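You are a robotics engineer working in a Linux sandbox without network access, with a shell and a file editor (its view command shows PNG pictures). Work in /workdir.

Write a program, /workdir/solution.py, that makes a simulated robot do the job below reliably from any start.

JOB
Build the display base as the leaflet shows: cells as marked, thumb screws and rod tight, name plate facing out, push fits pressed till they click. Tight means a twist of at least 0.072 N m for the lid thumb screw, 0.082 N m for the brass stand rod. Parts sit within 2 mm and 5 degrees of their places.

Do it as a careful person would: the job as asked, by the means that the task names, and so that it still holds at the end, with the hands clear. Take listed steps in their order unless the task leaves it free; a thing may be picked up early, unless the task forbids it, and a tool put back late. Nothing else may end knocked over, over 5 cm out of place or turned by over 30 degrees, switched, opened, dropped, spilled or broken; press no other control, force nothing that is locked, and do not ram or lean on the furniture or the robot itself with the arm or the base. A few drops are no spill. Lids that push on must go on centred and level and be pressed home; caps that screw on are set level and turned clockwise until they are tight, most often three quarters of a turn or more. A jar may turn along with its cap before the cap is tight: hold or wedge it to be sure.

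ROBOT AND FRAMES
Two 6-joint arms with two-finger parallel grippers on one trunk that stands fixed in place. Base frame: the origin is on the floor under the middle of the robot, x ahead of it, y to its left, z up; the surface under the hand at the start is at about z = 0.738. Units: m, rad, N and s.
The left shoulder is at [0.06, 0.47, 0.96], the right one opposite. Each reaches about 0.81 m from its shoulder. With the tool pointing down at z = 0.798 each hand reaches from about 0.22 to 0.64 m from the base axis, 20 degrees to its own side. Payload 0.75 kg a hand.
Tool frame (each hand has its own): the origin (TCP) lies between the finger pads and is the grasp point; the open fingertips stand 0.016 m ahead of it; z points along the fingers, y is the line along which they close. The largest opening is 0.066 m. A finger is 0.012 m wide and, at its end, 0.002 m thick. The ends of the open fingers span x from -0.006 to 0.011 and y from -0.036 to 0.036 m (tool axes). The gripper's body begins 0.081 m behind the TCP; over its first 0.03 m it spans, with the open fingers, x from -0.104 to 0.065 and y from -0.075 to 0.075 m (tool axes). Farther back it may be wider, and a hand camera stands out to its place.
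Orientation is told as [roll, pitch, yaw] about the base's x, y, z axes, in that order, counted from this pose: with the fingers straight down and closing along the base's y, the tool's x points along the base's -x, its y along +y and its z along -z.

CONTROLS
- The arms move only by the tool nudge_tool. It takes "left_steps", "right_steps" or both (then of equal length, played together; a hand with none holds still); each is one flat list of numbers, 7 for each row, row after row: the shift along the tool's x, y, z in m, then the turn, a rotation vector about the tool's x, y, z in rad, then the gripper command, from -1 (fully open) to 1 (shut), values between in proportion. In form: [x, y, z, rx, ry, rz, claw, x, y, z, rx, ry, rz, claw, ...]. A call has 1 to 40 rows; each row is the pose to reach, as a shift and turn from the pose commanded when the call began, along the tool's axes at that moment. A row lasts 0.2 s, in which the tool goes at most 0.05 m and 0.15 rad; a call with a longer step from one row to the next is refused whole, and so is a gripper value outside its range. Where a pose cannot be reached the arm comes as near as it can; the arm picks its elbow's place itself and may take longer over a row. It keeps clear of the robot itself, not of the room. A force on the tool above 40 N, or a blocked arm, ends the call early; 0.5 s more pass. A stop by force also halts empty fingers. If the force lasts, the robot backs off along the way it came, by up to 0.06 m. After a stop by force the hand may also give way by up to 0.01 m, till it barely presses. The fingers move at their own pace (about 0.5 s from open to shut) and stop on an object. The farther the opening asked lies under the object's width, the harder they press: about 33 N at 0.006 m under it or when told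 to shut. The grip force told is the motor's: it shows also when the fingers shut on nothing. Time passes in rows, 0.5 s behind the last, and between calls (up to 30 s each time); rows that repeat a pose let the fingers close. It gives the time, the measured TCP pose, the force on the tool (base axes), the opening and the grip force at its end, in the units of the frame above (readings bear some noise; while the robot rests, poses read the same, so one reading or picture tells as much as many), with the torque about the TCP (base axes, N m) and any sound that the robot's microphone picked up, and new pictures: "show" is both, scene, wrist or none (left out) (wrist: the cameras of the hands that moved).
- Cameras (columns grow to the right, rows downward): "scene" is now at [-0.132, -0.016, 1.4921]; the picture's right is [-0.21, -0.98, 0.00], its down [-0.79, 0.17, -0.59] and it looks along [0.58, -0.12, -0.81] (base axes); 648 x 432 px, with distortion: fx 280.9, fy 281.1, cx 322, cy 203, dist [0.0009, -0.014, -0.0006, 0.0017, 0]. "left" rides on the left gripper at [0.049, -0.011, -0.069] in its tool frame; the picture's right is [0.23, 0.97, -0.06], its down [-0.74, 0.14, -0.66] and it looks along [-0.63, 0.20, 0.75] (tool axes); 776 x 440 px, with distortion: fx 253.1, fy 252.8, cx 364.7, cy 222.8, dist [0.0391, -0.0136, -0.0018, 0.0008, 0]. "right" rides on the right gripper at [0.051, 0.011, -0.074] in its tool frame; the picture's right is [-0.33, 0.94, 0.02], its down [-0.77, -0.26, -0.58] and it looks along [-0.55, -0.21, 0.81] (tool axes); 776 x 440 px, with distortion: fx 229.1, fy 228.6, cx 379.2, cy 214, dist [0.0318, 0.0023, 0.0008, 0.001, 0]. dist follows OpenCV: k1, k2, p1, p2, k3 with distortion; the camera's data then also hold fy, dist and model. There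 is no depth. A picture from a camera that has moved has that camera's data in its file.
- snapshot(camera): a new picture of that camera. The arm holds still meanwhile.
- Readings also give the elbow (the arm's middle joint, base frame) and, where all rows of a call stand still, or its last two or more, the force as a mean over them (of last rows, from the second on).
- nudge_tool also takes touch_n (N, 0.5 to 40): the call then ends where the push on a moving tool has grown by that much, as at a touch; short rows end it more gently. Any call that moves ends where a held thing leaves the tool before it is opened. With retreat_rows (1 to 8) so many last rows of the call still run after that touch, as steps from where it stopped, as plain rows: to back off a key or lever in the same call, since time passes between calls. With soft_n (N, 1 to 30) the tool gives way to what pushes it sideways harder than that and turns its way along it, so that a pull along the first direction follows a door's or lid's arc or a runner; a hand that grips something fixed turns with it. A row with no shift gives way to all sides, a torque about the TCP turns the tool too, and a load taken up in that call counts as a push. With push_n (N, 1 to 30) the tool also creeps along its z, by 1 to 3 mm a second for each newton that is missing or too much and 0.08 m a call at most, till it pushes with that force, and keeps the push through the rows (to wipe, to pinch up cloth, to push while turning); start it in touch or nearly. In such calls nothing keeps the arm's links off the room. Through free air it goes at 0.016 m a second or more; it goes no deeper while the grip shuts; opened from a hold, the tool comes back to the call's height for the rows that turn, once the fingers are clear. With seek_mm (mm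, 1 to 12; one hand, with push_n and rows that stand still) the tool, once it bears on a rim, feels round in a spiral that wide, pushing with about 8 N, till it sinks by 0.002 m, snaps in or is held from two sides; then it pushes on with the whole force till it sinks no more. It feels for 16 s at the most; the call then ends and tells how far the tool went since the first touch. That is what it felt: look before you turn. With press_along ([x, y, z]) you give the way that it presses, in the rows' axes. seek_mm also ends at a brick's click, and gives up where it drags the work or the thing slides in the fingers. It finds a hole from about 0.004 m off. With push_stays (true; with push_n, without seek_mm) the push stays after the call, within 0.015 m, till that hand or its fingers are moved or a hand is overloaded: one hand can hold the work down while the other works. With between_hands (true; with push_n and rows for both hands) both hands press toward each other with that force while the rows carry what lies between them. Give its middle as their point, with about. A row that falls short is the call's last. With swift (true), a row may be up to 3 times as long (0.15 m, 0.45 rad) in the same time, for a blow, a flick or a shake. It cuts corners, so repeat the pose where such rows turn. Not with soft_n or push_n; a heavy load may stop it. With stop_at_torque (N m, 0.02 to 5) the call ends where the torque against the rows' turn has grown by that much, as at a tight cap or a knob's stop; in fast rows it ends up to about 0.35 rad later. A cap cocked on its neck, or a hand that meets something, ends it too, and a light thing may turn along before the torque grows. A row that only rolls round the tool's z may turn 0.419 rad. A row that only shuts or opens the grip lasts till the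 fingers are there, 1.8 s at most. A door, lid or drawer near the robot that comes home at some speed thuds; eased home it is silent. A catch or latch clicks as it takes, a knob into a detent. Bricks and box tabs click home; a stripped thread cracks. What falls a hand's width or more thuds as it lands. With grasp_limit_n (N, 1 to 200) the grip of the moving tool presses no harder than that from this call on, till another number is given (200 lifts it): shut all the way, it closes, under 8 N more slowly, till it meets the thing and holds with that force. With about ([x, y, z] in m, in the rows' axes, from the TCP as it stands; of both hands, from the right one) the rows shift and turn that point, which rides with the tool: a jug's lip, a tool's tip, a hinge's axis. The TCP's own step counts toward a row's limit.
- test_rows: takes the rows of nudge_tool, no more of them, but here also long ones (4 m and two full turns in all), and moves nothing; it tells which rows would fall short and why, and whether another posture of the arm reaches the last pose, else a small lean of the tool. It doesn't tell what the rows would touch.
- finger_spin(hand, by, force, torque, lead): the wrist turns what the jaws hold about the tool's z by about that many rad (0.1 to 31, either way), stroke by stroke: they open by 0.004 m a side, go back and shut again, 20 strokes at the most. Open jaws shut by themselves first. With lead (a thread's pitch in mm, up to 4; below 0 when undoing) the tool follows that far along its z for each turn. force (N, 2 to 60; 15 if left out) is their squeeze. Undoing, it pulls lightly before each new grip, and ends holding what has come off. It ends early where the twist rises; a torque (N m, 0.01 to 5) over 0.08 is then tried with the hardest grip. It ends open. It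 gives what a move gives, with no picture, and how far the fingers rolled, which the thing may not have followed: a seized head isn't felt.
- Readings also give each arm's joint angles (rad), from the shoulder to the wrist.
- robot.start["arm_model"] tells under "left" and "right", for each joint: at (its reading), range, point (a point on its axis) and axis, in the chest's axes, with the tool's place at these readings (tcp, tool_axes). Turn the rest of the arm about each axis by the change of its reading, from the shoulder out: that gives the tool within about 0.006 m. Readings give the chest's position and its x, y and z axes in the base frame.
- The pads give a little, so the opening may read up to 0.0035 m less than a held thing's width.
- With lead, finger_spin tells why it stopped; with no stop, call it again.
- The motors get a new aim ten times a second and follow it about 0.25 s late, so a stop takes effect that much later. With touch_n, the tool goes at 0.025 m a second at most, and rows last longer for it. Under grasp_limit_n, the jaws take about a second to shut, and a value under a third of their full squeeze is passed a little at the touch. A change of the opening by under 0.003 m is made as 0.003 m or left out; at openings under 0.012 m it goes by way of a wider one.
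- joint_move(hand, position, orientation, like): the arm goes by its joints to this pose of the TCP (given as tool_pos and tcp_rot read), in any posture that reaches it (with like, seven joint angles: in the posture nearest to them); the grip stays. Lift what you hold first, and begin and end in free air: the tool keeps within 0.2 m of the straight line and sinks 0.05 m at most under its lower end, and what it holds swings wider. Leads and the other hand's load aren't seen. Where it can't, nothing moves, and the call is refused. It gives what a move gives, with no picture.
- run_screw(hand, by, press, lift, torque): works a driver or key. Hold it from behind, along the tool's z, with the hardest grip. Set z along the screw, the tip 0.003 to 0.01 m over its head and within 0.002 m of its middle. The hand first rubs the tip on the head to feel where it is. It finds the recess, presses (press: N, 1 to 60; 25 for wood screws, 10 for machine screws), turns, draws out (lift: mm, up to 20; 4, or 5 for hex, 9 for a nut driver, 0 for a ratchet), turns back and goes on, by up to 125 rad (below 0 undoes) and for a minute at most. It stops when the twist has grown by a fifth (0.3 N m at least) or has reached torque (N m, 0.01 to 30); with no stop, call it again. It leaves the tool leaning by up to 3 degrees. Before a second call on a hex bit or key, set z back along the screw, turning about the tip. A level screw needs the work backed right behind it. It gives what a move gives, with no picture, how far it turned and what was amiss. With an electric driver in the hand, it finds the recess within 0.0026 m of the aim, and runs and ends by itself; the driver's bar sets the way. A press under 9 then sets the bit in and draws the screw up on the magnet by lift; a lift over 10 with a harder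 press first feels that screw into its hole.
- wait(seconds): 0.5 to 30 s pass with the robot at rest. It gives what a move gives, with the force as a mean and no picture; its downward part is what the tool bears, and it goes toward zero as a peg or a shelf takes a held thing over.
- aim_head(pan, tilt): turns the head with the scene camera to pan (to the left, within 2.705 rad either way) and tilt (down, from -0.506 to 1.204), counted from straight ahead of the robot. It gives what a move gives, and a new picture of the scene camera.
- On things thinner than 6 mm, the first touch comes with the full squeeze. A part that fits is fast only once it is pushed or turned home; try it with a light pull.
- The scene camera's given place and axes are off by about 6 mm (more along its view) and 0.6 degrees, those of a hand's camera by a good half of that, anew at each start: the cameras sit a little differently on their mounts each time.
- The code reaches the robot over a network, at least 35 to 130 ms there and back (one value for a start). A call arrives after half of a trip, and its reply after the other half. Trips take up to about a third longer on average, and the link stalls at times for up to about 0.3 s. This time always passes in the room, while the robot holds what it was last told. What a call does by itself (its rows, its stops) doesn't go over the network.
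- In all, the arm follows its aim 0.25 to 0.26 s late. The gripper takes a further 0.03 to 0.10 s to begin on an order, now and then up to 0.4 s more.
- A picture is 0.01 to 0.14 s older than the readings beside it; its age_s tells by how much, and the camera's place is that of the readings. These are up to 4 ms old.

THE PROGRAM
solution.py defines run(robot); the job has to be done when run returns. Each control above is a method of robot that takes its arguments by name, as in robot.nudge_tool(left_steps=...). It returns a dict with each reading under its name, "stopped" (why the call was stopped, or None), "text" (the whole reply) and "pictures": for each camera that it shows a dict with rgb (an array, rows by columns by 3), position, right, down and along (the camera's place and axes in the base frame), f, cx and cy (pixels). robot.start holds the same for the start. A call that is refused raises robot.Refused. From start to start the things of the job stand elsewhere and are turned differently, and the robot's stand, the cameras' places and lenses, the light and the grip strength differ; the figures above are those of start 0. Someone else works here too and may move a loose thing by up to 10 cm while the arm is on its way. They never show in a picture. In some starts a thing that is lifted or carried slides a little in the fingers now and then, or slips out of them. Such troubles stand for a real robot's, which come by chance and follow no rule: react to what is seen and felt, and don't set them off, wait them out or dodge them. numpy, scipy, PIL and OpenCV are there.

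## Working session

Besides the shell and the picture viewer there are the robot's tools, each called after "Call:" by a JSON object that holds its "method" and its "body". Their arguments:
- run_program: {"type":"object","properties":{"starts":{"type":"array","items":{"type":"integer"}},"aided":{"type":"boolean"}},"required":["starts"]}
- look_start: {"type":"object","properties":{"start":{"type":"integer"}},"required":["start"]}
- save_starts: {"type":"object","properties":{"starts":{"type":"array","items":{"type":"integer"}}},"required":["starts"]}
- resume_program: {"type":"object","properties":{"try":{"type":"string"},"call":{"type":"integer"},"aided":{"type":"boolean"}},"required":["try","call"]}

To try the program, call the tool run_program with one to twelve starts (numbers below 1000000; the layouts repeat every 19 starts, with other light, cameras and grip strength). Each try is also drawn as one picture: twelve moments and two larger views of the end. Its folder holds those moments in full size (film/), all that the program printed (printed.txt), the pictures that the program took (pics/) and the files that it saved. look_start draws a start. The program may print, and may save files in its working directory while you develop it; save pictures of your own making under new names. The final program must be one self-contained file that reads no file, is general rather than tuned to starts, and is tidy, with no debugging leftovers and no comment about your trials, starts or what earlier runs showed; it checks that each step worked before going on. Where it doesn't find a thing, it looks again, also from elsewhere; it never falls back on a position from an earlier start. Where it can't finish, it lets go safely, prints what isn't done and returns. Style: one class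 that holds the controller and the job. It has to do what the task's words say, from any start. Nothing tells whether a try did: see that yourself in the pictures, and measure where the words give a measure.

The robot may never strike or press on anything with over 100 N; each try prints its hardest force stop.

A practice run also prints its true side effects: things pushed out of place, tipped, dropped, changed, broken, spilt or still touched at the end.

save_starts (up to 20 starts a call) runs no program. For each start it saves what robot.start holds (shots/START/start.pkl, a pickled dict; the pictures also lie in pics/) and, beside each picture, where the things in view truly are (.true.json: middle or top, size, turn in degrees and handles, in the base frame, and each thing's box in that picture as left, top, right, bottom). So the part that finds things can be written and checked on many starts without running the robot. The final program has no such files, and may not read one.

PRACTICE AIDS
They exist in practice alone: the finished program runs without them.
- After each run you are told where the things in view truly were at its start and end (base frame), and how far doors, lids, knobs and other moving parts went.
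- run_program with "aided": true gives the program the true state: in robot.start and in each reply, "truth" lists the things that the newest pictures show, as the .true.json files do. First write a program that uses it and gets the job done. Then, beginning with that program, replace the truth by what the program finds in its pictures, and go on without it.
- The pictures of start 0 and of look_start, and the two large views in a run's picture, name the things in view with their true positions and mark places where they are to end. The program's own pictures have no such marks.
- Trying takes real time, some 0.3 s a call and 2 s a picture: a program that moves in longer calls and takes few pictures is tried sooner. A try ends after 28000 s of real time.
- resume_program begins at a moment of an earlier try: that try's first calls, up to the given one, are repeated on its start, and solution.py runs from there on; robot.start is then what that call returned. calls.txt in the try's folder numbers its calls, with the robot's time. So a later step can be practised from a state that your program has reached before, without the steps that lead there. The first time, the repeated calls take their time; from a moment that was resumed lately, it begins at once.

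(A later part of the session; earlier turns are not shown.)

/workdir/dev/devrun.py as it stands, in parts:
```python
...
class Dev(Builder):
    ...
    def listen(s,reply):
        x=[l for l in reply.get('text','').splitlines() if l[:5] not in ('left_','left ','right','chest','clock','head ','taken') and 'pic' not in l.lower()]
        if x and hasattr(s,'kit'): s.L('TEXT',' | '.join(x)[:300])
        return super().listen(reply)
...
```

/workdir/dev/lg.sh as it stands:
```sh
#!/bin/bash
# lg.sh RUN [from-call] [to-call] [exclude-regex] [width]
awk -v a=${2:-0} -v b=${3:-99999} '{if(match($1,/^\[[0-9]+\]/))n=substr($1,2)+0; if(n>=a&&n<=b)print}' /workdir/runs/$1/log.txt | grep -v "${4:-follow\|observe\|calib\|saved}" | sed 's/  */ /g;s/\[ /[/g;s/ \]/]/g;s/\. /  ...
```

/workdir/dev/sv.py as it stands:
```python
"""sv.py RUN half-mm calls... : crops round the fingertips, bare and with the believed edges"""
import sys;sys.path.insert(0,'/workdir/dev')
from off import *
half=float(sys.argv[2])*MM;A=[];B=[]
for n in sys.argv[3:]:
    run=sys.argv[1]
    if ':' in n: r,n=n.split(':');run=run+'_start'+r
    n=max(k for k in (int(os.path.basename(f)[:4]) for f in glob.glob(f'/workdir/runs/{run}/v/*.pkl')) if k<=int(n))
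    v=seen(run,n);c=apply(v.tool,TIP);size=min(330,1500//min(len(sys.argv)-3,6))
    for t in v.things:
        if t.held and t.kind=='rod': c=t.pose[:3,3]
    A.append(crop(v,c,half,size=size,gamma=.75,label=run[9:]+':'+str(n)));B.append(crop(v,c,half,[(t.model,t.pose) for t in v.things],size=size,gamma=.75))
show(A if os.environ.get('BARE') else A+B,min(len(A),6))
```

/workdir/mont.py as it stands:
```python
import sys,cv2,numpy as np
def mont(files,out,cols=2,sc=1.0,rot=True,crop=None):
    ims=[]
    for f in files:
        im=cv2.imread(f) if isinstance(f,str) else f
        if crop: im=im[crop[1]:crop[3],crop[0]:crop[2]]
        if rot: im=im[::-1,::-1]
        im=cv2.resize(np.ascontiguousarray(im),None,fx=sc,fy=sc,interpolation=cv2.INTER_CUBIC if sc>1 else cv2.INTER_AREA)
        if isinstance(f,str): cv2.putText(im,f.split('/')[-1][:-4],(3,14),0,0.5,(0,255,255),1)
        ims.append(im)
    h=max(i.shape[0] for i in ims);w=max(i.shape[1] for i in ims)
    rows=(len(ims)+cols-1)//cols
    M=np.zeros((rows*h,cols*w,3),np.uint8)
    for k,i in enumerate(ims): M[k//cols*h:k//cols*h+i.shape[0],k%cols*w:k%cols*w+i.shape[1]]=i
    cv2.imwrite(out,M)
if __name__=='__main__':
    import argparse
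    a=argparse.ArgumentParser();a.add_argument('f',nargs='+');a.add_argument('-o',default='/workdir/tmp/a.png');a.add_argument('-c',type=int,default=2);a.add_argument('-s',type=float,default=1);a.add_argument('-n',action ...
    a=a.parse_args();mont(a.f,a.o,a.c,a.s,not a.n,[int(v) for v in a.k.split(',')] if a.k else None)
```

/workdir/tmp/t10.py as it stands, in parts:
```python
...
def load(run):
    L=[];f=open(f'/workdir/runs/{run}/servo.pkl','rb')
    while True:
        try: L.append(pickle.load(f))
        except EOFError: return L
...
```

```bash
cd /workdir; export OMP_NUM_THREADS=1 OPENBLAS_NUM_THREADS=1; cat dev/off.py; python - <<'E'
import cv2,glob,numpy as np
ims=[cv2.imread(glob.glob(f'runs/030_start6/crops/{n:03d}_*')[0]) for n in (11,12,13,14)]
cv2.imwrite('tmp/a.png',np.hstack(ims))
E
```

```text
"""offline helpers"""
import sys;sys.path.insert(0,'/workdir/dev');sys.path.insert(0,'/workdir')
from mock import *
from mont import mont
m=module()
globals().update({k:v for k,v in vars(m).items() if k[0]!='_'})
U=np.array([1e3,1e3,1e3,57.3,57.3,57.3])
def crop(v,c,half,things=(),others=(),size=300,gamma=1,label='',upright=True):
    """crop round the world point c, half in m"""
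    u=project(v,c);h=half*v.f[0]/apply(inv(v.pose),c)[2];k=size/(2*h)
    d=unit(project(v,c+1e-3*UP)-u) if upright else np.array([0,1.])
    R=np.array([[-d[1],d[0]],[-d[0],-d[1]]])
    A=np.c_[k*R,size/2-k*R@u]
    im=cv2.warpAffine(v.rgb[...,::-1].astype(np.float32),A,(size,size),flags=cv2.INTER_CUBIC)
    im=(255*(im.clip(0,255)/255)**gamma).astype(np.uint8)
    if things:
        for p in visible_edges(v,things,others,max(1.2,6/k)).pixel@A[:,:2].T+A[:,2]: cv2.circle(im,tuple(int(round(x*8)) for x in p),5,(0,255,0),-1,cv2.LINE_AA,3)
    cv2.putText(im,label,(3,13),0,.45,(0,255,255),1)
    return im
def show(ims,cols=4): mont(ims,'/workdir/tmp/a.png',cols,rot=False)
def centre(p): return apply(p.pose,(p.model.low+p.model.high)/2)
def near(V,c,n): return sorted([v for v in V if at_pixels(v.valid,project(v,c)) and cast(v.cover,v.pose[:3,3],unit(c-v.pose[:3,3])[None])[3][0]<0],key=lambda v:norm(v.pose[:3,3]-c))[:n]
def gt(st):
    b,V,P,s=layout(m,st)
    for p,(k,T) in zip(P,pickle.load(open('/workdir/tmp/gt.pkl','rb'))[0][st]): p.pose=T
    return b,V,P
def state(run,n):
    b=Builder.__new__(Builder);d=pickle.load(open(f'/workdir/runs/{run}/state_{n}.pkl','rb'));d.pop('_truth');vars(b).update(d)
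    bp,mp=b.box.pose,b.mat.pose;b.set_scale(b.scale);b.box.pose,b.mat.pose=bp,mp
    for p in b.parts: p.model=solid(PART_SHAPES[p.kind],b.scale)
    return b
def seen(run,n):
    """a saved picture with the things as they were believed"""
    d=pickle.load(open(f'/workdir/runs/{run}/v/{n:04d}.pkl','rb'));v=Record(**d['view']);v.rgb=cv2.imread(f'/workdir/runs/{run}/v/{n:04d}.jpg')[...,::-1].astype(np.float32);v.log=np.log(v.rgb+12)
    v.valid=np.unpackbits(v.valid)[:v.rgb[...,0].size].reshape(v.rgb.shape[:2]).astype(bool);v.cover=fingers_at(v.tool,v.width);v.n=n
    v.things=[Record(kind=k,pose=T,held=h,placed=pl,model=solid({'mat':mat_shapes,'box':box_shapes}.get(k,lambda:PART_SHAPES[k])(),d['scale'])) for k,T,h,pl in d['things']];return v
def searched(run,n):
    b=state(run,f's{n}');V=pickle.load(open(f'/workdir/runs/{run}/views_{n}.pkl','rb'))
    for v in V: v.rgb=v.rgb.astype(np.float32);v.log=np.log(v.rgb+12);v.arm=b.arms[v.arm]
    return b,V
```

View /workdir/tmp/a.png

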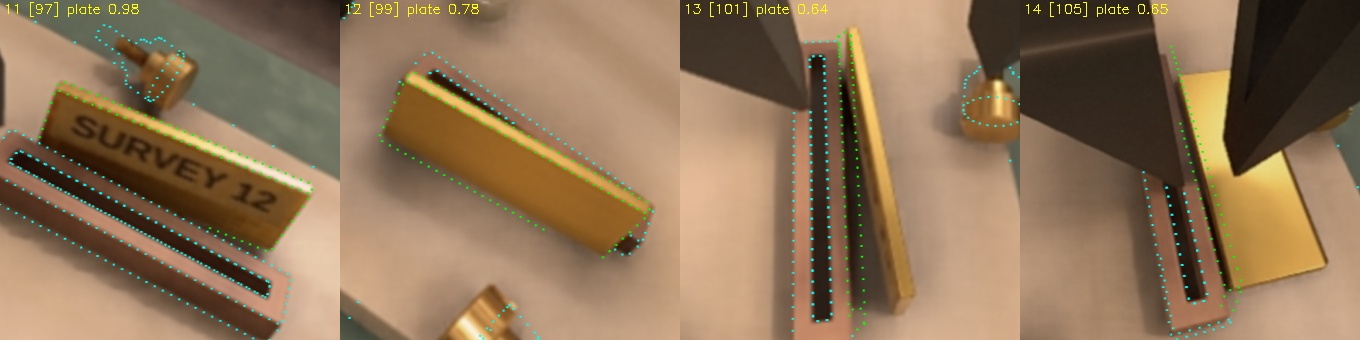

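```bash
cd /workdir; cat src/e_find.py; cat src/b_solid.py | head -60
```

```text
# ---------------------------------------------------------------- finding things

def plan_view(view, xs, ys, z, pitch):
    """The picture as a map of the level z: the places of its cells, their pixels and their colours."""
    x, y = np.meshgrid(np.arange(*xs, pitch), np.arange(*ys, pitch))
    places = np.stack([x, y, np.full_like(x, z)], -1)
    pixels = project(view, places)
    return places, pixels, between_pixels(view.rgb, pixels)


def moved_view(view, T):
    return Record(**{**vars(view), "pose": T @ view.pose})


def find_kit(view):
    """Finds the bright oblong mat with the box from the head: the kit's pose, its scale and the share of edges met."""
    level, scale, pitch = 0.747, 0.96, 4 * MM
    size = np.array([800, 300]) * scale * MM / pitch
    guesses = []
    for yaw in np.arange(-130, -49, 2) * DEG:
        places, _, rgb = plan_view(moved_view(view, pose(rz(-yaw))), (-0.9, 0.9), (0, 0.9), level, pitch)
        red = np.log(rgb[..., 0] + 12)
        inner, edge, outer = (cv2.boxFilter(red, -1, tuple((size + ring).astype(int) | 1), normalize=False)
                              for ring in (-14, 0, 14))
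        score = (edge - inner) / (size.prod() - (size - 14).prod()) - (outer - edge) / ((size + 14).prod() - size.prod())
        guesses.append((score.max(), yaw, places.reshape(-1, 3)[score.argmax()]))
    _, yaw, middle = max(guesses, key=lambda guess: guess[0])
    kit = pose(rz(yaw)) @ pose(p=middle + (0, 20 * MM, 0))
    models = solid(box_shapes(), scale), solid(mat_shapes(), scale)
    eye = view.pose[:3, 3]
    for rough in (1, 0.4):
        doubt = np.c_[spread((10, 6, 0), (0.4, 0.4, 1.5), kit), np.r_[0.025 * (kit[:3, 3] - eye), 0, 0, 0]]
        result = fit([view], [(model, kit) for model in models], [], kit[:3, 3], rough * doubt, 3)
        kit = result.move @ kit
    stretch = (eye[2] - level) / (eye[2] - kit[2, 3])
    return pose(rz(math.atan2(kit[1, 0], kit[0, 0])), eye + stretch * (kit[:3, 3] - eye)), scale * stretch, result.share


def find_leaflet(view):
    """The leaflet that leans back behind the mat, as a list of obstacles."""
    places, _, rgb = plan_view(view, (-0.4, 0.36), (-0.1, 0.42), TABLE_LEVEL * MM, 4 * MM)
    red = rgb[..., 0]
    bright = (red > 0.7 * np.median(red[places[..., 1] < 0.1])) & (places[..., 1] > 0.145)
    bright = ndimage.binary_opening(ndimage.binary_closing(bright, np.ones((1, 25))), np.ones((2, 15)))
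    if not bright.any():
        return []
    low, high = places[bright].min(0), places[bright].max(0)
    board = solid([block("white", (low[0] / MM - 20, high[0] / MM + 20), (0, 60), (0, 330))], 1)
    return [(board, pose(rx(-33 * DEG), (0, low[1], low[2])))]


def ground(things, places):
    """The height of the things' top under each place."""
    sky = np.array([0, 0, 8.0])
    rays = unit(places.reshape(-1, 3) - sky)
    depth = cast(things, sky, rays)[0]
    return np.maximum(sky[2] + depth * rays[:, 2], TABLE_LEVEL * MM).reshape(places.shape[:-1])


def expect(view, things):
    """Notes in a view which stuff each pixel would show with only these things there, and how it would look."""
    rows, columns = view.valid.shape
    view.grid = np.stack(np.meshgrid(np.arange(0.0, columns, 2), np.arange(0.0, rows, 2)), -1)
    hits = cast([*things, *view.cover], view.pose[:3, 3], rays_through(view, view.grid.reshape(-1, 2)))
    view.depth, view.stuff = (a.reshape(view.grid.shape[:2]) for a in hits[:2])
    view.depth[ndimage.binary_dilation(view.stuff == STUFF["finger"], iterations=5) | ~view.valid[::2, ::2]] = 0
    view.tints = TINTS.astype(np.float32)
    for name, affected in (("mat", slice(None)), ("table", STUFF["table"])):
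        sample = view.log[::2, ::2][(view.stuff == STUFF[name]) & (view.depth > 0) & (view.depth < 0.45)]
        if len(sample) > 200:
            view.tints[affected] += np.median(sample, 0) - view.tints[STUFF[name]]


def expect_too(view, model, T):
    """Adds one more thing to what a view is expected to show."""
    frame = project(view, apply(T, model.frame))
    near = ((view.grid >= frame.min(0)) & (view.grid <= frame.max(0))).all(-1)
    depth, stuff = cast([(model, T)], view.pose[:3, 3], rays_through(view, view.grid[near]))[:2]
    view.stuff[near] = np.where(depth < view.depth[near], stuff, view.stuff[near])
    view.depth[near] = np.minimum(depth, view.depth[near])


def likeness(view, colours, stuff):
    """The log likelihood that log colours belong to a stuff."""
    red, green, blue = np.moveaxis(np.maximum(colours, colours[..., 1:2] - 1.1) - view.tints[stuff], -1, 0)
    odd = (np.stack([green, red - green, blue - green], -1) / VARIETY[stuff]) ** 2
    return -4 * np.log1p(odd.sum(-1) / 5) - np.log(VARIETY[stuff]).sum(-1)


def evidence(view, pixels, stuffs):
    """How much (-1 to 1) pixels speak for the likeliest of some stuffs rather than for what is expected there."""
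    colours = at_pixels(view.log, pixels)
    best = np.max([likeness(view, colours, stuff) for stuff in stuffs], 0)
    rival = np.maximum(likeness(view, colours, at_pixels(view.stuff, pixels / 2)), 0)
    return np.tanh((best - rival) / 3)


def in_sight(view, points, pixels):
    return at_pixels(view.depth, pixels / 2) > norm(points - view.pose[:3, 3]) - 4 * MM


def colour_match(views, model, T):
    """How much (-1 to 1) the pictures' colours speak for a part at the pose T."""
    marks = [np.zeros(3)]
    for view in views:
        frame = project(view, apply(T, model.frame))
        pixels = np.stack(np.meshgrid(*np.linspace(frame.min(0), frame.max(0), 26).T), -1).reshape(-1, 2)
        depth, stuff = cast([(model, T)], view.pose[:3, 3], rays_through(view, pixels))[:2]
        shown = (depth < at_pixels(view.depth, pixels / 2) + 2 * MM) & (stuff != STUFF["unknown"])
        marks.append(evidence(view, pixels[shown], [stuff[shown]]))
    return np.concatenate(marks).mean()


def coloured_spots(views, kind, model, things):
    """The places just above the known things at which all pictures show a part's main colour."""
    pitch, size = 3 * MM, np.sort(model.high - model.low)
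    x, y = np.meshgrid(np.arange(-0.53, 0.53, pitch), np.arange(-0.23, 0.26, pitch))
    floor = np.stack([x, y, np.minimum(ground(things, np.stack([x, y, 0 * x], -1)), 0.04)], -1)
    floor[..., 2] = ndimage.grey_opening(floor[..., 2], 13)
    points = floor + np.array(MAIN_COLOURS[kind][1])[:, None, None, None] * MM * UP
    total, count = np.zeros((2, *points.shape[:-1]), np.float32)
    for view in views:
        close = norm(floor[..., :2] - view.pose[:2, 3]) < 1.3 * view.pose[2, 3]
        pixels = project(view, points[:, close])
        seen = in_sight(view, points[:, close], pixels)
        total[:, close] += seen * at_pixels(view.marks, pixels / 2)
        count[:, close] += seen
    sure = np.maximum(total / (count + 0.4), 0).max(0)
    too_wide = ndimage.uniform_filter(sure, int((2 * size[1] + 0.02) / pitch)) > 0.45
    sure *= ~ndimage.maximum_filter(too_wide, int((2 * size[1] + 0.05) / pitch))
    blobs = ndimage.gaussian_filter(sure, 0.22 * size[1] / pitch) - ndimage.gaussian_filter(sure, size[1] / pitch)
    peaks = (blobs == ndimage.maximum_filter(blobs, 9)) & (blobs > 0.02)
    return floor[peaks][np.argsort(-blobs[peaks])[:10]]


def rough_pose(views, poses, model, body, spot, slack):
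    """The pose near a spot in which points of a part cover the most pixels of their colour; slack lets it rise and lean."""
    random = np.random.default_rng(int(10 * slack))
    extent = norm(np.ptp(apply(poses[0], model.frame), axis=0)[:2])
    sizes = np.array([0.17 * extent, 0.17 * extent, 5 * MM * slack, 5 * DEG * slack, 5 * DEG * slack, 15 * DEG])
    poses = np.array(poses) @ pose(p=model.middle)
    guesses = np.c_[random.normal(size=(1200, 6)), random.integers(len(poses), size=1200)]
    for jitter, keep in ((0.6, 25), (0.35, 12), (0.2, 8), (0.1, 5), (0, 1)):
        T = poses[guesses[:, 6].astype(int)]
        T[:, :3, :3] = Rotation.from_rotvec(guesses[:, 3:6] * sizes[3:]).as_matrix() @ T[:, :3, :3]
        T[:, :3, 3] += spot + guesses[:, :3] * sizes[:3]
        points = (body - model.middle) @ T[:, :3, :3].transpose(0, 2, 1) + T[:, None, :3, 3]
        score = sum(at_pixels(view.marks, project(view, points) / 2).mean(1) for view in views) / len(views)
        best = np.argsort(0.004 * (guesses[:, 2:5] ** 2).sum(1) - score)[:keep]
        guesses = np.r_[guesses[best], guesses[random.choice(best, 300)] + random.normal(size=(300, 7)) * np.r_[[jitter] * 6, 0]]
    return T[best[0]] @ pose(p=-model.middle), score[best[0]]


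def part_at(views, kind, model, things, spot):
    """The best pose for a part near a spot, scored by its edges, its colours and whether it rests on something."""
    body = np.concatenate([wire_frame(shape) for shape in PART_SHAPES[kind] if shape.stuff in MAIN_COLOURS[kind][0]])
    body = (body.mean(0) + (body - body.mean(0)) * np.random.default_rng(0).uniform(0.7, 1, (len(body), 1))) * model.unit
    body = np.random.default_rng(0).permutation(body)[:70]
    best = Record(score=0.0, pose=None)
    for slack, (number, face) in itertools.product((0.2, 1.0, 0.7), enumerate(FACES[kind])):
        guess, hint = rough_pose(views, rest_poses(kind, model, face, 24), model, body, spot, slack)
        middle = apply(guess, model.middle)
        doubt = spread((2.5, 2.5, 3.5 * slack), (6 * slack, 6 * slack, 5))
        for yaw in () if hint < -0.2 else (0,) if SYMMETRY[kind] > 1 and abs(face[2, 2]) > 0.99 else (0, math.pi):
            T = pose(turn(yaw * guess[:3, :3] @ face[2]), middle) @ pose(p=-middle) @ guess
            for rough in (1, 0.4):
                result = fit(views, [(model, T)], things, middle, rough * doubt, 2.5)
                T = result.move @ T
                if result.share < 0.35:
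                    break
            else:
                gap = 0 if kind == "rod" else gap_between([(model, T)], things, 0.01)
                match = colour_match(views, model, T)
                score = result.share + 0.5 * min(match, 0.55) - 0.1 * bool(number) - 0.06 * max(abs(gap) / MM - 1.2, 0)
                if score > best.score + 0.02:
                    best = Record(score=score, pose=T)
        if best.score > 1.08 or (slack == 1 and number == len(FACES[kind]) - 1 and best.score < 0.3):
            break
    return best


def find_parts(views, kind, model, things, wanted):
    """Up to so many loose parts of one kind among the things that the views expect, the surest first."""
    for view in views:
        view.marks = evidence(view, view.grid, [STUFF[name] for name in MAIN_COLOURS[kind][0]]) * (view.depth > 0)
        if kind == "plate":
            view.marks = (view.marks + 2 * ndimage.maximum_filter(view.marks, 3)) / 3
    chosen = []
    for spot in coloured_spots(views, kind, model, things):
        above = spot + MAIN_COLOURS[kind][1][-1] * MM * UP
        near = sorted((view for view in views if in_sight(view, above, project(view, above))),
                      key=lambda view: norm(view.pose[:3, 3] - spot))[:7]
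        find = near and part_at(near, kind, model, things, spot)
        if find and find.score:
            rivals = [other for other in chosen if gap_between([(model, find.pose)], [(model, other.pose)], MM) < -1.2 * MM
                      or norm(apply(find.pose, model.middle) - apply(other.pose, model.middle)) < 0.01]
            if all(find.score > other.score for other in rivals):
                chosen = [other for other in chosen if not any(other is rival for rival in rivals)] + [find]
        if sum(find.score > 1 for find in chosen) >= wanted:
            break
    return sorted(chosen, key=lambda find: -find.score)


SURVEY_SPOTS = ((60, -20), (20, 100), (30, -120), (190, -110), (330, -110), (420, -20), (320, 80), (170, 90), (80, 0))


# ---------------------------------------------------------------- solid models

# Rough colours beside the mat's, and by how much (in log) their brightness and their hue vary.
COLOURS = {
    "unknown": (120, 110, 95, 0.8, 0.3), "steel": (126, 120, 106, 0.5, 0.1), "chrome": (155, 135, 100, 0.2, 0.05),
    "mat": (215, 185, 135, 0.2, 0.035), "pine": (185, 150, 108, 0.33, 0.06), "beech": (180, 128, 82, 0.33, 0.06),
    "walnut": (108, 80, 60, 0.18, 0.05), "table": (94, 108, 88, 0.25, 0.05), "black": (40, 36, 31, 0.33, 0.08),
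    "finger": (30, 29, 27, 0.3, 0.08), "holder": (62, 58, 54, 0.3, 0.1), "brass": (155, 108, 35, 0.45, 0.16),
    "copper": (172, 95, 36, 0.33, 0.16), "blue": (54, 68, 112, 0.23, 0.09), "green": (46, 97, 56, 0.16, 0.13),
    "red": (160, 50, 42, 0.3, 0.16), "white": (237, 233, 202, 0.13, 0.05), "grey": (222, 215, 194, 0.22, 0.055),
}
STUFF = {name: number for number, name in enumerate(COLOURS)}
TINTS = np.log(np.array(list(COLOURS.values()))[:, :3] + 12)
VARIETY = np.array(list(COLOURS.values()))[:, [3, 4, 4]] * (1, 0.85, 1.2)
CUBE_FACES = ((0, 1, 3, 2), (4, 5, 7, 6), (0, 1, 5, 4), (2, 3, 7, 6), (0, 2, 6, 4), (1, 3, 7, 5))
CUBE_EDGES = [(a, a | bit) for a in range(8) for bit in (1, 2, 4) if not a & bit]


def block(stuff, xs, ys, zs, sharp=True):
    """A cuboid between the given bounds (mm). Only sharp shapes lend their edges to a fit."""
    return Record(stuff=stuff, sharp=sharp, drum=None,
                  corners=np.array(list(itertools.product(sorted(xs), sorted(ys), sorted(zs))), float))


def drum(stuff, x, y, radius, zs, sharp=True):
    """An upright cylinder (mm)."""
    shape = block(stuff, span(x, 2 * radius), span(y, 2 * radius), zs, sharp)
    shape.drum = (x, y, radius, *zs)
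    return shape


def span(middle, size):
    return middle - size / 2, middle + size / 2


def paint(z, layer=1):
    """The bounds of a mark on a face at the height z."""
    return z, z + 0.02 * layer


def wire_frame(shape):
    """Points along the edges of a shape (mm), a few mm apart."""
    if shape.drum:
        x, y, radius, low, high = shape.drum
        angle = np.linspace(0, 2 * math.pi, int(2 * radius) + 3, endpoint=False)
        return np.concatenate([np.c_[x + radius * np.cos(angle), y + radius * np.sin(angle), np.full(len(angle), z)]
                               for z in np.linspace(low, high, int((high - low) / 5) + 2)])
    return np.concatenate([np.linspace(a, b, int(norm(a - b) / 3) + 2 if norm(a - b) < 250 else 2)
                           for a, b in shape.corners[np.array(CUBE_EDGES)]])


def solid(shapes, scale):
    """Turns shapes into arrays (m) for casting rays, drawing edges and measuring gaps."""
    shapes = sorted(shapes, key=lambda shape: shape.drum is not None)
    corners = np.array([shape.corners for shape in shapes]) * scale * MM
    middles = corners.mean(1)
    blocks = sum(shape.drum is None for shape in shapes)
    quads = corners[:blocks][:, np.array(CUBE_FACES)]
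    normals = unit(np.cross(quads[:, :, 2] - quads[:, :, 0], quads[:, :, 3] - quads[:, :, 1]) * 1e6)
    normals *= np.sign(((quads.mean(2) - middles[:blocks, None]) * normals).sum(-1))[..., None]
```

```bash
cd /workdir; for s in 2 3 4 5 7 9 10; do echo "--- $s"; grep "plate\|LETTERS\|PLATE" runs/030_start$s/log.txt | grep -v "held\|=====" | head -11 | sed 's/  */ /g' | cut -c1-150; done
```

```text
--- 2
[41] SEARCH 18 [('lid', 210, 35, 8), ('board', -267, -85, 21), ('mount', 26, 110, 12), ('rod', -325, 47, 65), ('cell', 114, -122, 7), ('cell', -278, -
[585] fit plate 0.97 107 [ 0.3 0. -0.5 -0.4 -0.1 -0.3] crop 104
[585] LETTERS 0.038 00000000000000111100111110111100011100001221000001222100001222111110000002333100000000000012210000011100000000000
[587] fit plate 1.00 91 [ 0.3 0.8 -0.4 1.3 -0.4 0.5] crop 105
[587] LETTERS 0.002 00000000000000000000000000000000000000000000000000000000000000000000000000000000000000000000000000000000000000000
[587] PLATE text faces [0.3 1. 0. ] up [ 0. -0. 1.]
[587] PICK plate right cost 0.06 True [ 0. 0. 17.] 6.5 tilt [1, 0] at [ 235.1 -142.9 -0.3]
[589] fit plate 0.81 90 [-0.6 -0.5 -0. -0.3 -0.3 -0. ] crop 106
[594] fit plate 0.83 188 [ 0.3 -0.4 -0. -1.4 -0.2 -0.1] crop 107
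[615] fit plate 1.00 45 [-0.2 0.5 -0.8 -0.8 -1. -0.5] crop 112
[615] POKE plate
--- 3
[34] SEARCH 15 [('lid', 220, 25, 9), ('board', -411, -21, 11), ('mount', -320, 151, 4), ('rod', -328, 47, 66), ('cell', -189, -25, 9), ('cell', -181, 
[707] fit plate 1.00 84 [-0.2 -0.4 -0.1 -0. 0. -0.3] crop 137
[707] LETTERS 0.032 00000000011100010000000000011000011100001111000001211000001221111100000001121000000000000011100001111110000000000
[709] fit plate 0.93 91 [ 0.2 0.4 0.1 -0.1 -0. 0.4] crop 138
[709] LETTERS 0.002 00000000000000000000000000000000000000000000000000000000000000000000000000000000000000000000000000000000000000000
[709] PLATE text faces [0.1 1. 0.1] up [-0. -0.1 1. ]
[709] PICK plate right cost 0.33 True [ 0. 0. 17.1] 6.5 tilt [7, 7] at [ 233. -125.1 -0.2]
[711] fit plate 0.86 78 [0.6 7. 0.4 0.6 0.4 6.7] crop 139
[716] fit plate 0.71 191 [ 1. -0.2 0. 0.2 0. -0. ] crop 140
[717] SETBACK the fingers missed the plate pick<fetch<place<build
[726] SEARCH 3 [('plate', 233, -127, -2)]
--- 4
[36] SEARCH 16 [('lid', 201, 54, 9), ('board', -182, -50, 18), ('mount', -54, 148, 4), ('rod', -330, 47, 66), ('cell', -212, -129, 6), ('cell', -410, 
[265] fit plate 0.96 95 [-0.6 -0.8 -0.7 -1. 0.6 1.3] crop 44
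[265] LETTERS 0.040 00000000111111211001111000111000121000011100000123332000023321111000000013331000000000001232100001232100000000000
[267] fit plate 0.95 84 [ 0.8 1.3 0. 0. -0. -0.8] crop 45
[267] LETTERS 0.001 00000000000000000000000000000000000000000000000000000000000000000000000000000000000000000000000000000000000000000
[267] PLATE text faces [0.3 0.9 0. ] up [-0. -0. 1.]
[267] PICK plate right cost 0.18 True [ 0. 0. 17.2] 6.5 tilt [8, 7] at [ 246.5 -133.8 -0.4]
[269] fit plate 0.85 98 [-7. 11.2 0.2 -0.6 -0.5 19. ] crop 46
[269] PICK plate right cost 0.16 True [ 0. 0. 17.2] 6.5 tilt [-1, 0] at [ 240.3 -122.2 -0.2]
[271] fit plate 0.84 47 [-11. 7.6 -0. -0.8 -0. -0.1] crop 47
[274] fit plate 0.55 133 [ 0.8 0.9 -0. -0.3 0.7 0. ] crop 48
--- 5
[42] SEARCH 18 [('lid', 195, 45, 9), ('board', -304, -32, 20), ('mount', -353, 102, 13), ('rod', -331, 48, 66), ('cell', -248, -142, 7), ('cell', -267
[171] fit plate 0.99 144 [-0.2 -0.2 -0.7 -0.1 -0.3 0.5] crop 28
[171] LETTERS 0.052 00000000111111232100232100112100023100012221000023332210013443211110000001343110000000000012210000122210000000000
[173] fit plate 0.79 134 [ 0.1 0.4 -0.2 0.1 0. -0.4] crop 29
[173] LETTERS 0.005 00000000000000000000000000000000000000000000000000000000000000000000000000000000000000000000000000000000000000000
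[173] PLATE text faces [ 0.2 1. -0. ] up [0. 0. 1.]
[173] PICK plate right cost 0.18 True [ 0. 0. 17.3] 6.5 tilt [-8, -7] at [ 253.6 -132.8 -0.2]
[175] fit plate 0.87 125 [ 0.8 -0.4 -0. 0.4 0.1 0.5] crop 30
[178] fit plate 0.83 291 [ 0.8 -0.3 -0.1 -0.8 -0.7 -0.2] crop 31
[199] fit plate 0.84 96 [ 0.4 -0.2 0.8 1. 1.2 -0.3] crop 36
[199] POKE plate
--- 7
[43] SEARCH 18 [('lid', 226, 41, 9), ('board', -388, -76, 16), ('mount', -120, 97, 13), ('rod', -339, 49, 68), ('cell', -242, -138, 7), ('cell', -229,
[369] fit plate 1.00 109 [ 0.1 -0.2 -0.4 -0.5 0. 0.4] crop 65
[369] LETTERS 0.030 00000000000011110000110000000000011100001100000112221000001222222110000012332100000000000122210000111110000000000
[371] fit plate 0.90 85 [ 0.7 1.4 -0.9 1.7 -0. -0.5] crop 66
[371] LETTERS 0.006 00000000000000000000000000000000000000000000000000000000000000000000000000000000000000000000000000000000000000000
[371] PLATE text faces [ 0. 1. -0.] up [-0. 0. 1.]
[371] PICK plate right cost 0.1 True [ 0. 0. 17.7] 6.5 tilt [0, 0] at [ 255. -137. -0.8]
[373] fit plate 0.77 105 [-1. -0.7 -0. 0.7 0.1 0.5] crop 67
[376] fit plate 0.84 191 [-0.4 0. -0.1 -0. 0.3 -0.1] crop 68
[398] fit plate 0.79 79 [-0. -0.6 -1.3 2. -0.5 -0.5] crop 74
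[398] POKE plate
--- 9
[43] SEARCH 18 [('lid', 269, 34, 8), ('board', -294, -40, 21), ('mount', -131, 116, 12), ('rod', -321, 46, 63), ('cell', -155, -54, 6), ('cell', -265,
[217] fit plate 0.96 73 [ 0.1 -1.4 0.6 -0.1 0. -0.7] crop 34
[217] LETTERS 0.050 00000000111001121100112211222100011100001110000012322100012332211110000001232100000000000112210000123221000000000
[219] fit plate 0.97 76 [ 0.3 2.3 0.1 -0. -0. 1.5] crop 35
[219] LETTERS 0.003 00000000000000000000000000000000000000000000000000000000000000000000000000000000000000000000000000000000000000000
[219] PLATE text faces [-0. 1. 0.] up [ 0. -0. 1.]
[219] PICK plate right cost 0.21 True [ 0. 0. 16.7] 6.5 tilt [1, 0] at [ 224.8 -110.2 -1.2]
[221] fit plate 0.94 57 [-0. -0.7 0. 0.1 -0.2 -0.6] crop 36
[227] fit plate 0.96 173 [ 0.6 0.2 -0.2 1.6 -2. 0.1] crop 37
[249] fit plate 0.74 75 [-0.1 -0.2 -0. 0.4 -0.3 0.6] crop 42
[249] POKE plate
--- 10
[37] SEARCH 15 [('lid', 219, -3, 8), ('board', -215, 37, 16), ('mount', -53, 148, 5), ('rod', -323, 47, 65), ('cell', -210, -49, 7), ('cell', -367, -5
[403] fit plate 0.56 133 [ 2.2 -13.7 -0. -0.5 0.1 -1.7] crop 78
[403] LETTERS 0.049 00000001232111100012200000121002221001111011100001111112110000000011000111000000011221000011111110000000000001111
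[405] fit plate 0.71 130 [-3.2 8. 0.1 0.8 -0.1 2.3] crop 79
[405] LETTERS 0.011 00000000000000000000000000000000000000000000000000000000000000000000000000000000000000000000000000000000000001100
[405] PLATE text faces [-0. 1. 0.1] up [ 0. -0.1 1. ]
[405] PICK plate right cost 0.11 True [ 0. 0. 16.9] 6.5 tilt [1, 0] at [ 235.4 -120.5 4.5]
[407] fit plate 0.66 55 [-3.7 12.4 -0. -0.7 -0.2 -0.5] crop 80
[413] fit plate 0.67 180 [-0.4 0. 0.1 0.6 -0.1 0. ] crop 81
[414] SETBACK the fingers missed the plate pick<fetch<place<build
[423] SEARCH 3 [('plate', 237, -130, 2)]
```

```bash
cd /workdir; dev/lg.sh 030_start5 178 212 ; dev/lg.sh 030_start2 595 628 | grep ">>\|TEXT\|SEATED"
```

```text
[178] fit plate 0.83 291 [0.8 -0.3 -0.1 -0.8 -0.7 -0.2] crop 31
[179] grip 0.0 -> 1.8 30.5
[181] held plate 0.92 154 [0.2 -0.1 0.3 0.4 0.6 0.1] crop 32
[183] held plate 0.96 152 [0 0 0.5 -0.5 -1.2 -0.1] crop 33
[186] held plate 0.90 152 [0.1 0.1 -0.2 -0.3 0.1 0.1] crop 34
[187] >> above [-0.3 0.2 11.4 0.2 0.2 0.1] w 1.8 F [2.6 2.2 1.6] 
[188] >> lowered [0.2 0.3 5.7 0.1 0.1 0.1] w 1.8 F [1.5 1.6 5.1] 
[189] >> wiggle 4 [0.2 -0.7 5.5 -0.1 -0.2 0.2] w 1.8 F [-2.8 -3.1 0.4] 
[190] >> wiggle 4 [0.6 -2.6 1.6 -0.4 -0.3 0.2] w 1.8 F [5 5.2 0.6] 
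[191] >> press 14 [1.3 -3.1 -0.1 -0.3 -0.3 0.5] w 1.8 F [0.8 -0.7 9.4] 
[192] >> press 23 [1.8 -3 -1.3 -0.1 -0.2 0.8] w 1.8 F [1.3 1.7 17.2] 
[193] >> press 31 [1.8 -2.9 -1.5 -0.1 -0.1 0.8] w 1.8 F [8.6 9.7 31.2] 
[194] >> press 1 [1.6 -3 -1.6 -0.1 -0.1 0.8] w 1.8 F [7.1 7.5 3] 
[195] held plate 0.94 108 [-0.4 0.1 -0.3 -0.7 -1.8 -0.2] crop 35
[196] grip 7.9 -> 7.6 0.3
[198] grip 50.0 -> 49.7 0.1
[199] fit plate 0.84 96 [0.4 -0.2 0.8 1 1.2 -0.3] crop 36
[199] SEATED True [0.2 0 2.6] tilt 1.6 TRUE [-35.2 -38.5 44] yaw -85.0 tilt 0 box [0.471, -0.047] -84.0
[199] POKE plate
[205] >> press 14 [-34.8 -40.6 55.5] w 18.7 F [3 4.1 13.8]
[206] >> press 23 [-34.4 -41.7 55.2] w 19.1 F [4.8 6.7 18.8]
[207] >> press 31 [-34.2 -42.2 54.9] w 19.1 F [10 12.3 30]
[208] >> press 35 [-34.1 -42.3 55] w 19.1 F [6.9 8.3 33.2]
[209] >> press 1 [-34 -41.9 56.1] w 18.7 F [-4.3 -5.1 -0.5]
[210] SETBACK the plate does not click poke<fasten<build
[211] >> press 0 [-35 -42.9 86.3] w 18.7 F [0.4 1.4 -0.2]
[212] grip 24.7 -> 24.8 0.1
[595] TEXT stops so far: 1, the hardest at 40 N
[596] TEXT stops so far: 1, the hardest at 40 N
[598] TEXT stops so far: 1, the hardest at 40 N
[600] TEXT stops so far: 1, the hardest at 40 N
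[601] TEXT stops so far: 1, the hardest at 40 N
[603] TEXT stops so far: 1, the hardest at 40 N
[603] >> above [-0.3 0 10.4 0.1 -0.2 0.2] w 1.6 F [7.7 11.7 -2.3] 
[604] TEXT stops so far: 1, the hardest at 40 N
[605] TEXT stops so far: 1, the hardest at 40 N
[606] TEXT stops so far: 1, the hardest at 40 N
[606] >> lowered [-1.3 0.6 -1.3 0.1 0.3 0.2] w 1.6 F [-0.7 -0.2 6.8] 
[607] TEXT stops so far: 1, the hardest at 40 N
[607] >> press 14 [-0.8 0.5 -1.5 0.1 0.3 0.1] w 1.6 F [-0.2 -1.3 12] 
[608] TEXT stops so far: 1, the hardest at 40 N
[608] >> press 23 [-0.8 0.5 -1.5 0.3 0.5 0.2] w 1.6 F [4.7 3.3 19.3] 
[609] TEXT stops so far: 1, the hardest at 40 N
[609] >> press 31 [-0.8 0.5 -1.6 0.4 0.6 0.2] w 1.6 F [3.1 3 26.7] 
[610] TEXT stops so far: 1, the hardest at 40 N
[610] >> press 1 [-1.6 0.6 1.3 0.4 0.7 0.2] w 1.6 F [0.6 -0.4 0.2] 
[612] TEXT stops so far: 1, the hardest at 40 N
[613] TEXT stops so far: 1, the hardest at 40 N
[614] TEXT stops so far: 1, the hardest at 40 N
[615] SEATED True [0 0.4 1] tilt 1.3 TRUE [-36.7 -37.4 43] yaw -89.0 tilt 0 box [0.427, -0.055] -89.0
[616] TEXT stops so far: 1, the hardest at 40 N
[618] TEXT stops so far: 1, the hardest at 40 N
[619] TEXT stops so far: 1, the hardest at 40 N
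[620] TEXT stops so far: 1, the hardest at 40 N
[621] TEXT stops so far: 1, the hardest at 40 N
[622] TEXT stops so far: 1, the hardest at 40 N
[622] >> press 14 [-36.4 -45.5 54.7] w 18.9 F [1.5 2.5 12]
[623] TEXT stops so far: 1, the hardest at 40 N
[623] >> press 23 [-36.4 -46.6 53.9] w 18.9 F [1.1 2.5 21]
[624] TEXT stops so far: 1, the hardest at 40 N
[624] >> press 31 [-36.6 -47.9 53.6] w 18.9 F [-1.8 -1.6 26.7]
[625] TEXT stops so far: 1, the hardest at 40 N
[625] >> press 35 [-36.6 -48.4 53.3] w 18.9 F [-1.6 -0.9 36.2]
[626] TEXT stops so far: 1, the hardest at 40 N
[626] >> press 1 [-37.8 -46.7 56.4] w 18.9 F [-0.4 -0.2 0]
[627] TEXT stops so far: 1, the hardest at 40 N
[628] TEXT stops so far: 1, the hardest at 40 N
[628] >> press 0 [-38.4 -46.3 86] w 18.9 F [3.8 5.7 -1.1]
```

```bash
cd /workdir; export OMP_NUM_THREADS=1 OPENBLAS_NUM_THREADS=1; python dev/sv.py 030 40 5:184 5:196 5:199 2:612 2:615; ls runs/030_start5; python - <<'E'
import json,glob
f=sorted(glob.glob('/workdir/shots/5/pics/*scene*.true.json'))[0]
d=json.load(open(f))
for t in (d if isinstance(d,list) else d.get('things',d)): print(str(t)[:260])
E
```

```text
built.py
calls.txt
crops
film
film.png
log.txt
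pics
printed.txt
solution.py
state_113.pkl
state_121.pkl
state_169.pkl
state_181.pkl
state_231.pkl
state_241.pkl
state_305.pkl
state_42.pkl
state_458.pkl
state_619.pkl
state_67.pkl
state_83.pkl
state_94.pkl
state_s42.pkl
v
views_42.pkl
{'name': 'base lid', 'centre': [0.534, -0.235, 0.76], 'size': [0.172, 0.104, 0.017], 'yaw': -78.0, 'tilt': 0, 'foot_top_z': [0.752, 0.769], 'box': [380, 198, 440, 228]}
{'name': 'name plate', 'centre': [0.363, -0.309, 0.763], 'size': [0.059, 0.003, 0.023], 'yaw': 85.0, 'tilt': 0, 'foot_top_z': [0.752, 0.775], 'box': [431, 252, 455, 259]}
{'name': 'battery cell', 'centre': [0.312, 0.19, 0.758], 'size': [0.048, 0.013, 0.013], 'yaw': 122.0, 'tilt': 11, 'foot_top_z': [0.751, 0.766], 'box': [265, 258, 281, 269]}
{'name': 'battery cell', 'centre': [0.494, 0.224, 0.758], 'size': [0.048, 0.013, 0.013], 'yaw': 55.0, 'tilt': 11, 'foot_top_z': [0.751, 0.766], 'box': [267, 211, 279, 221]}
{'name': 'battery cell', 'centre': [0.322, 0.369, 0.75], 'size': [0.048, 0.013, 0.013], 'yaw': -121.0, 'tilt': 177, 'foot_top_z': [0.743, 0.757], 'box': [209, 254, 222, 265]}
{'name': 'dimmer board', 'centre': [0.416, 0.254, 0.772], 'size': [0.05, 0.073, 0.031], 'yaw': 134.0, 'tilt': 7, 'foot_top_z': [0.752, 0.793], 'box': [247, 226, 272, 245]}
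{'name': 'flasher module', 'centre': [0.452, 0.222, 0.757], 'size': [0.025, 0.013, 0.01], 'yaw': 75.0, 'tilt': 0, 'foot_top_z': [0.752, 0.761], 'box': [267, 223, 276, 230]}
{'name': 'lid thumb screw', 'centre': [0.43, -0.313, 0.759], 'size': [0.015, 0.015, 0.023], 'yaw': 83.0, 'tilt': 90, 'foot_top_z': [0.75, 0.768], 'box': [436, 235, 442, 243]}
{'name': 'lid thumb screw', 'centre': [0.355, -0.25, 0.759], 'size': [0.015, 0.015, 0.023], 'yaw': 13.0, 'tilt': 90, 'foot_top_z': [0.75, 0.768], 'box': [417, 256, 426, 261]}
{'name': 'dimmer cap', 'centre': [0.423, -0.351, 0.759], 'size': [0.019, 0.019, 0.014], 'yaw': 180.0, 'tilt': 0, 'foot_top_z': [0.752, 0.766], 'box': [448, 237, 456, 244]}
{'name': 'uplight lamp', 'centre': [0.356, -0.187, 0.762], 'size': [0.017, 0.017, 0.02], 'yaw': -179.0, 'tilt': 0, 'foot_top_z': [0.752, 0.771], 'box': [397, 252, 404, 261]}
{'name': 'uplight lamp', 'centre': [0.458, 0.123, 0.762], 'size': [0.017, 0.017, 0.02], 'yaw': -22.0, 'tilt': 0, 'foot_top_z': [0.752, 0.771], 'box': [299, 222, 305, 229]}
{'name': 'brass stand rod', 'centre': [0.493, 0.289, 0.818], 'size': [0.012, 0.012, 0.128], 'yaw': -85.0, 'tilt': 0, 'foot_top_z': [0.754, 0.882], 'box': [244, 189, 254, 213]}
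{'name': 'hull mount', 'centre': [0.545, 0.315, 0.765], 'size': [0.031, 0.031, 0.026], 'yaw': 72.0, 'tilt': 0, 'foot_top_z': [0.752, 0.778], 'box': [244, 199, 253, 207]}
{'name': 'display base box', 'centre': [0.473, -0.045, 0.768], 'size': [0.182, 0.115, 0.033], 'yaw': -85.0, 'tilt': 0, 'foot_top_z': [0.752, 0.784], 'box': [325, 205, 384, 240]}
{'name': 'display base board', 'centre': [0.454, -0.046, 0.76], 'size': [0.767, 0.287, 0.034], 'yaw': -85.0, 'tilt': 0, 'foot_top_z': [0.743, 0.778], 'box': [226, 195, 488, 275]}
```

View /workdir/tmp/a.png

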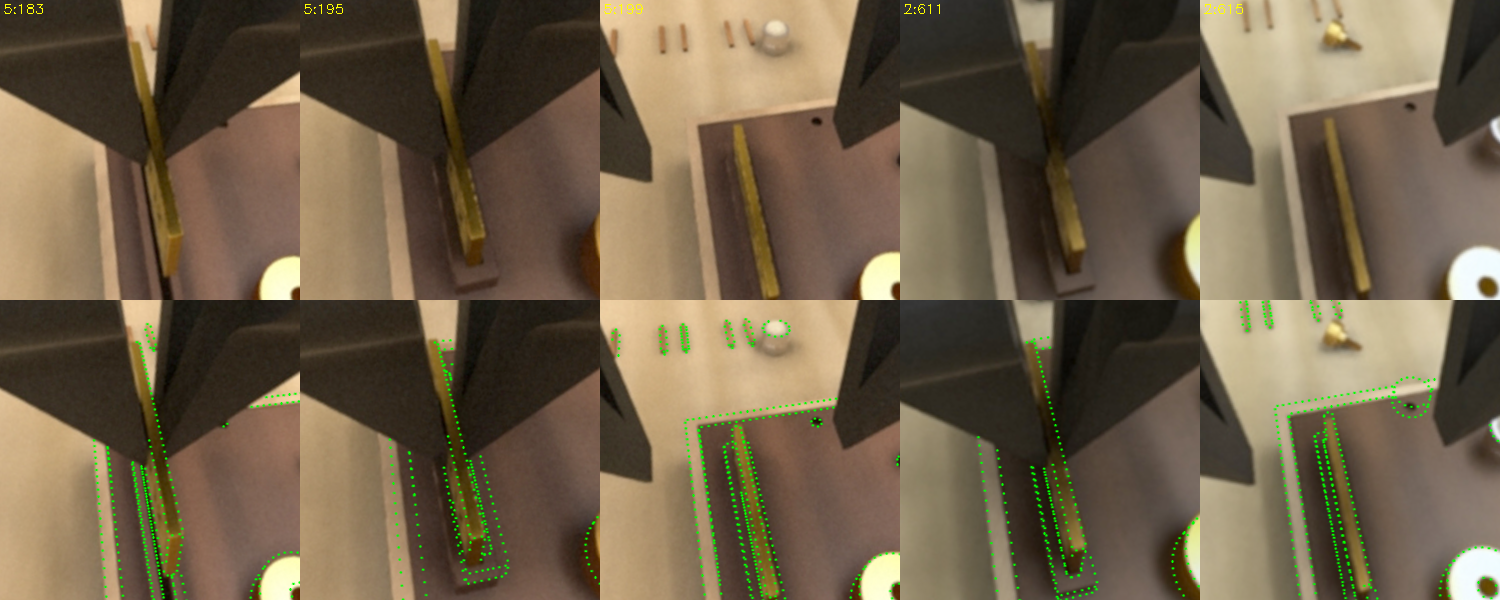

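```bash
cd /workdir; sed -i "s/'head ','taken')/'head ','taken','stops')/" dev/devrun.py; sed -i 's/| grep -v "${4/| grep -v "TEXT stops so" | grep -v "${4/' dev/lg.sh; dev/lg.sh 030_start4 92 135 ; echo; dev/lg.sh 030_start4 195 262 | grep -v "held\|grip"
```

```text
[95] fit lamp 1.00 75 [0.1 -0.1 0 0 -0.1 0] crop 14
[96] grip 0.0 -> 15.9 33.0
[98] held lamp 0.96 67 [0 0.1 0.1 0.5 0.5 0] crop 15
[100] held lamp 0.88 67 [0 0.1 0.2 0.5 0.4 0] crop 16
[102] held lamp 0.90 67 [0 0 0 0.1 -0.3 0] crop 17
[105] >> above [0.3 -0.1 10.3 -0.1 -0.3 0.2] w 15.9 F [0.3 0.4 -0.4] 
[106] >> lowered [0.1 -0.1 6.7 0 -0.2 0.1] w 15.9 F [0.8 -0.6 9.5] 
[107] >> wiggle 4 [0.7 -1 6.7 0 -0.2 0] w 15.9 F [0.4 0.1 2.7] 
[108] >> wiggle 4 [0.6 -1 6.8 -0.1 -0.1 0] w 15.9 F [0.8 0.4 3.8] 
[109] >> press 14 [0.6 -0.6 6.1 0 0 0] w 15.9 F [5.2 4 11.8] 
[110] >> press 1 [0.4 -0.8 6 0 0 0] w 15.9 F [-1.7 -1.1 1.7] 
[111] held lamp 0.96 67 [0 0 -0.2 0.2 -0.6 0] crop 18
[113] held lamp 0.93 67 [0 0 -0.1 0 -0.6 0] crop 19
[113] >> above [0.6 -1.1 13.1 -0.2 -0.2 -0.2] w 15.9 F [1.6 0.4 -4.2] 
[114] >> lowered [0.5 -0.5 5.7 0 0 -0.2] w 15.9 F [-0.9 -0.3 4.9] 
[115] >> wiggle 4 [0.8 -0.8 5.7 -0.1 -0.3 0.1] w 15.9 F [-4.6 -3.7 1] 
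[116] >> wiggle 4 [0.6 -0.5 5.6 -0.1 -0.1 -0.1] w 15.9 F [3 0.8 2.4] 
[117] >> press 14 [0.8 -0.3 5.6 -0.1 -0.1 -0.1] w 15.9 F [2.4 1.1 11.9] 
[118] >> press 1 [0.6 -0.5 5.3 -0.1 -0.1 -0.1] w 15.9 F [0.4 1 2.4] 
[119] held lamp 0.97 67 [-0.1 0 -0.2 0.2 -0.4 0] crop 20
[120] grip 22.2 -> 21.9 0.1
[122] grip 50.0 -> 49.9 0.0
[123] fit lamp 1.00 32 [0.1 -0.1 3.5 0.8 0.4 0] crop 21
[123] SEATED True [0.1 0 5.3] tilt 0.9 TRUE [-49.7 31.4 47] yaw 170.0 tilt 0 box [0.431, -0.176] -93.0
[123] POKE lamp
[128] >> press 14 [-49.9 29.4 54.1] w 9.2 F [2.8 4.3 13.5]
[129] >> press 23 [-49.7 29.4 54.1] w 9.0 F [2 1.8 20.4]
[130] >> press 31 [-49.6 29.5 54] w 9.0 F [1.6 1.4 30.6]
[131] >> press 35 [-49.5 29.9 53.9] w 9.0 F [2.6 1.5 35.4]
[132] >> press 1 [-50 29.3 53.9] w 9.0 F [0.5 -0.5 2.7]
[133] SETBACK the lamp does not click poke<fasten<build
[134] >> press 0 [-51.1 30.2 85.7] w 9.0 F [0.6 -0.2 0.3]
[135] grip 15.0 -> 15.0 0.1

[195] >> wiggle 4 [0.3 -0.5 5.5 0 0.1 -0.1] w 16.1 F [-1.6 -0.7 0.4] 
[196] >> press 14 [0.4 -0.1 5.2 0.1 0.2 0] w 16.1 F [1.2 1.3 13.4] 
[197] >> press 1 [0.2 -0.2 5.1 0 0.3 0] w 16.1 F [-0.5 0 4.4] 
[203] >> above [1.1 -0.7 11.6 0.4 0.4 0.2] w 16.1 F [0.4 -0.6 1.5] 
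[204] >> lowered [1.1 -0.2 8.8 0.7 0.1 -0.1] w 16.1 F [0.4 -0.2 14] 
[205] >> wiggle 4 [1.2 -0.4 9.2 0 0 0.1] w 16.1 F [0.1 1 0.7] 
[206] >> wiggle 4 [1.4 -0.6 9 0 -0.1 -0.1] w 16.1 F [-2.6 -2.5 0.3] 
[207] >> press 14 [1.2 0 8.6 0.3 0.1 -0.1] w 16.1 F [4 1.8 14.5] 
[208] >> press 1 [1.1 -0.1 8.6 0.3 0.1 -0.1] w 16.1 F [-0.3 1 2.6] 
[214] >> above [-0.5 0.8 9 -0.2 -0.2 0] w 16.1 F [0.1 -0.9 -0.8] 
[216] >> lowered [-0.2 1.1 4.2 -0.4 -0.2 0] w 16.1 F [-2.1 -0.5 14.1] 
[217] >> press 14 [-0.1 1 4.1 -0.4 -0.2 0.1] w 16.1 F [2 1.9 13] 
[218] >> press 1 [-0.2 0.9 4.1 -0.4 -0.1 0.2] w 16.1 F [3.3 1.7 3.3] 
[223] fit lamp 1.00 33 [-0.3 0.2 2.9 -0.1 -0.6 0] crop 37
[223] SEATED True [-0.2 0.1 4.6] tilt 0.6 TRUE [49.5 30.6 47] yaw -141.0 tilt 2 box [0.431, -0.176] -93.0
[223] POKE lamp
[230] >> press 14 [50.4 29.5 54.6] w 10.2 F [3.6 2.2 11]
[231] >> press 23 [50.4 27.7 50.6] w 11.2 F [2.7 2.1 16.7]
[232] >> press 31 [50.5 28.1 50.3] w 11.2 F [4.4 2.7 32.9]
[233] TEXT heard: snap
[233] >> press 35 [52 28.2 47.7] w 12.4 F [1.9 1.1 34.5]
[234] >> press 1 [51.3 27.9 47.9] w 12.2 F [0.2 -0.7 4.3]
[236] >> press 0 [51.7 27.6 66.1] w 9.0 F [-3.1 -1.6 -0.4]
[238] ===== 4 cap t 1026 sim 465
[238] PICK cap right cost 1.07 True [0 0 7.6] 3.0 tilt [30, 30] at [-311.5 -117.2 0.2]
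[241] fit cap 1.00 77 [-0.1 0.4 0 0 0 0] crop 38
[245] fit cap 1.00 173 [0 -0.2 -0.2 0 -0.1 0] crop 39
[255] >> above [-0.3 0.4 12.5 0.2 0.2 0.1] w 17.8 F [4.7 3.2 -2.7] 
[259] TEXT heard: snap
[259] >> lowered [0.1 0 -1.2 0 0 -0.3] w 17.8 F [3.5 1.8 10.3] FAST
[260] >> press 1 [0 0 -1.1 0 0 -0.3] w 17.8 F [-8.5 -5 -3.5] FAST
```

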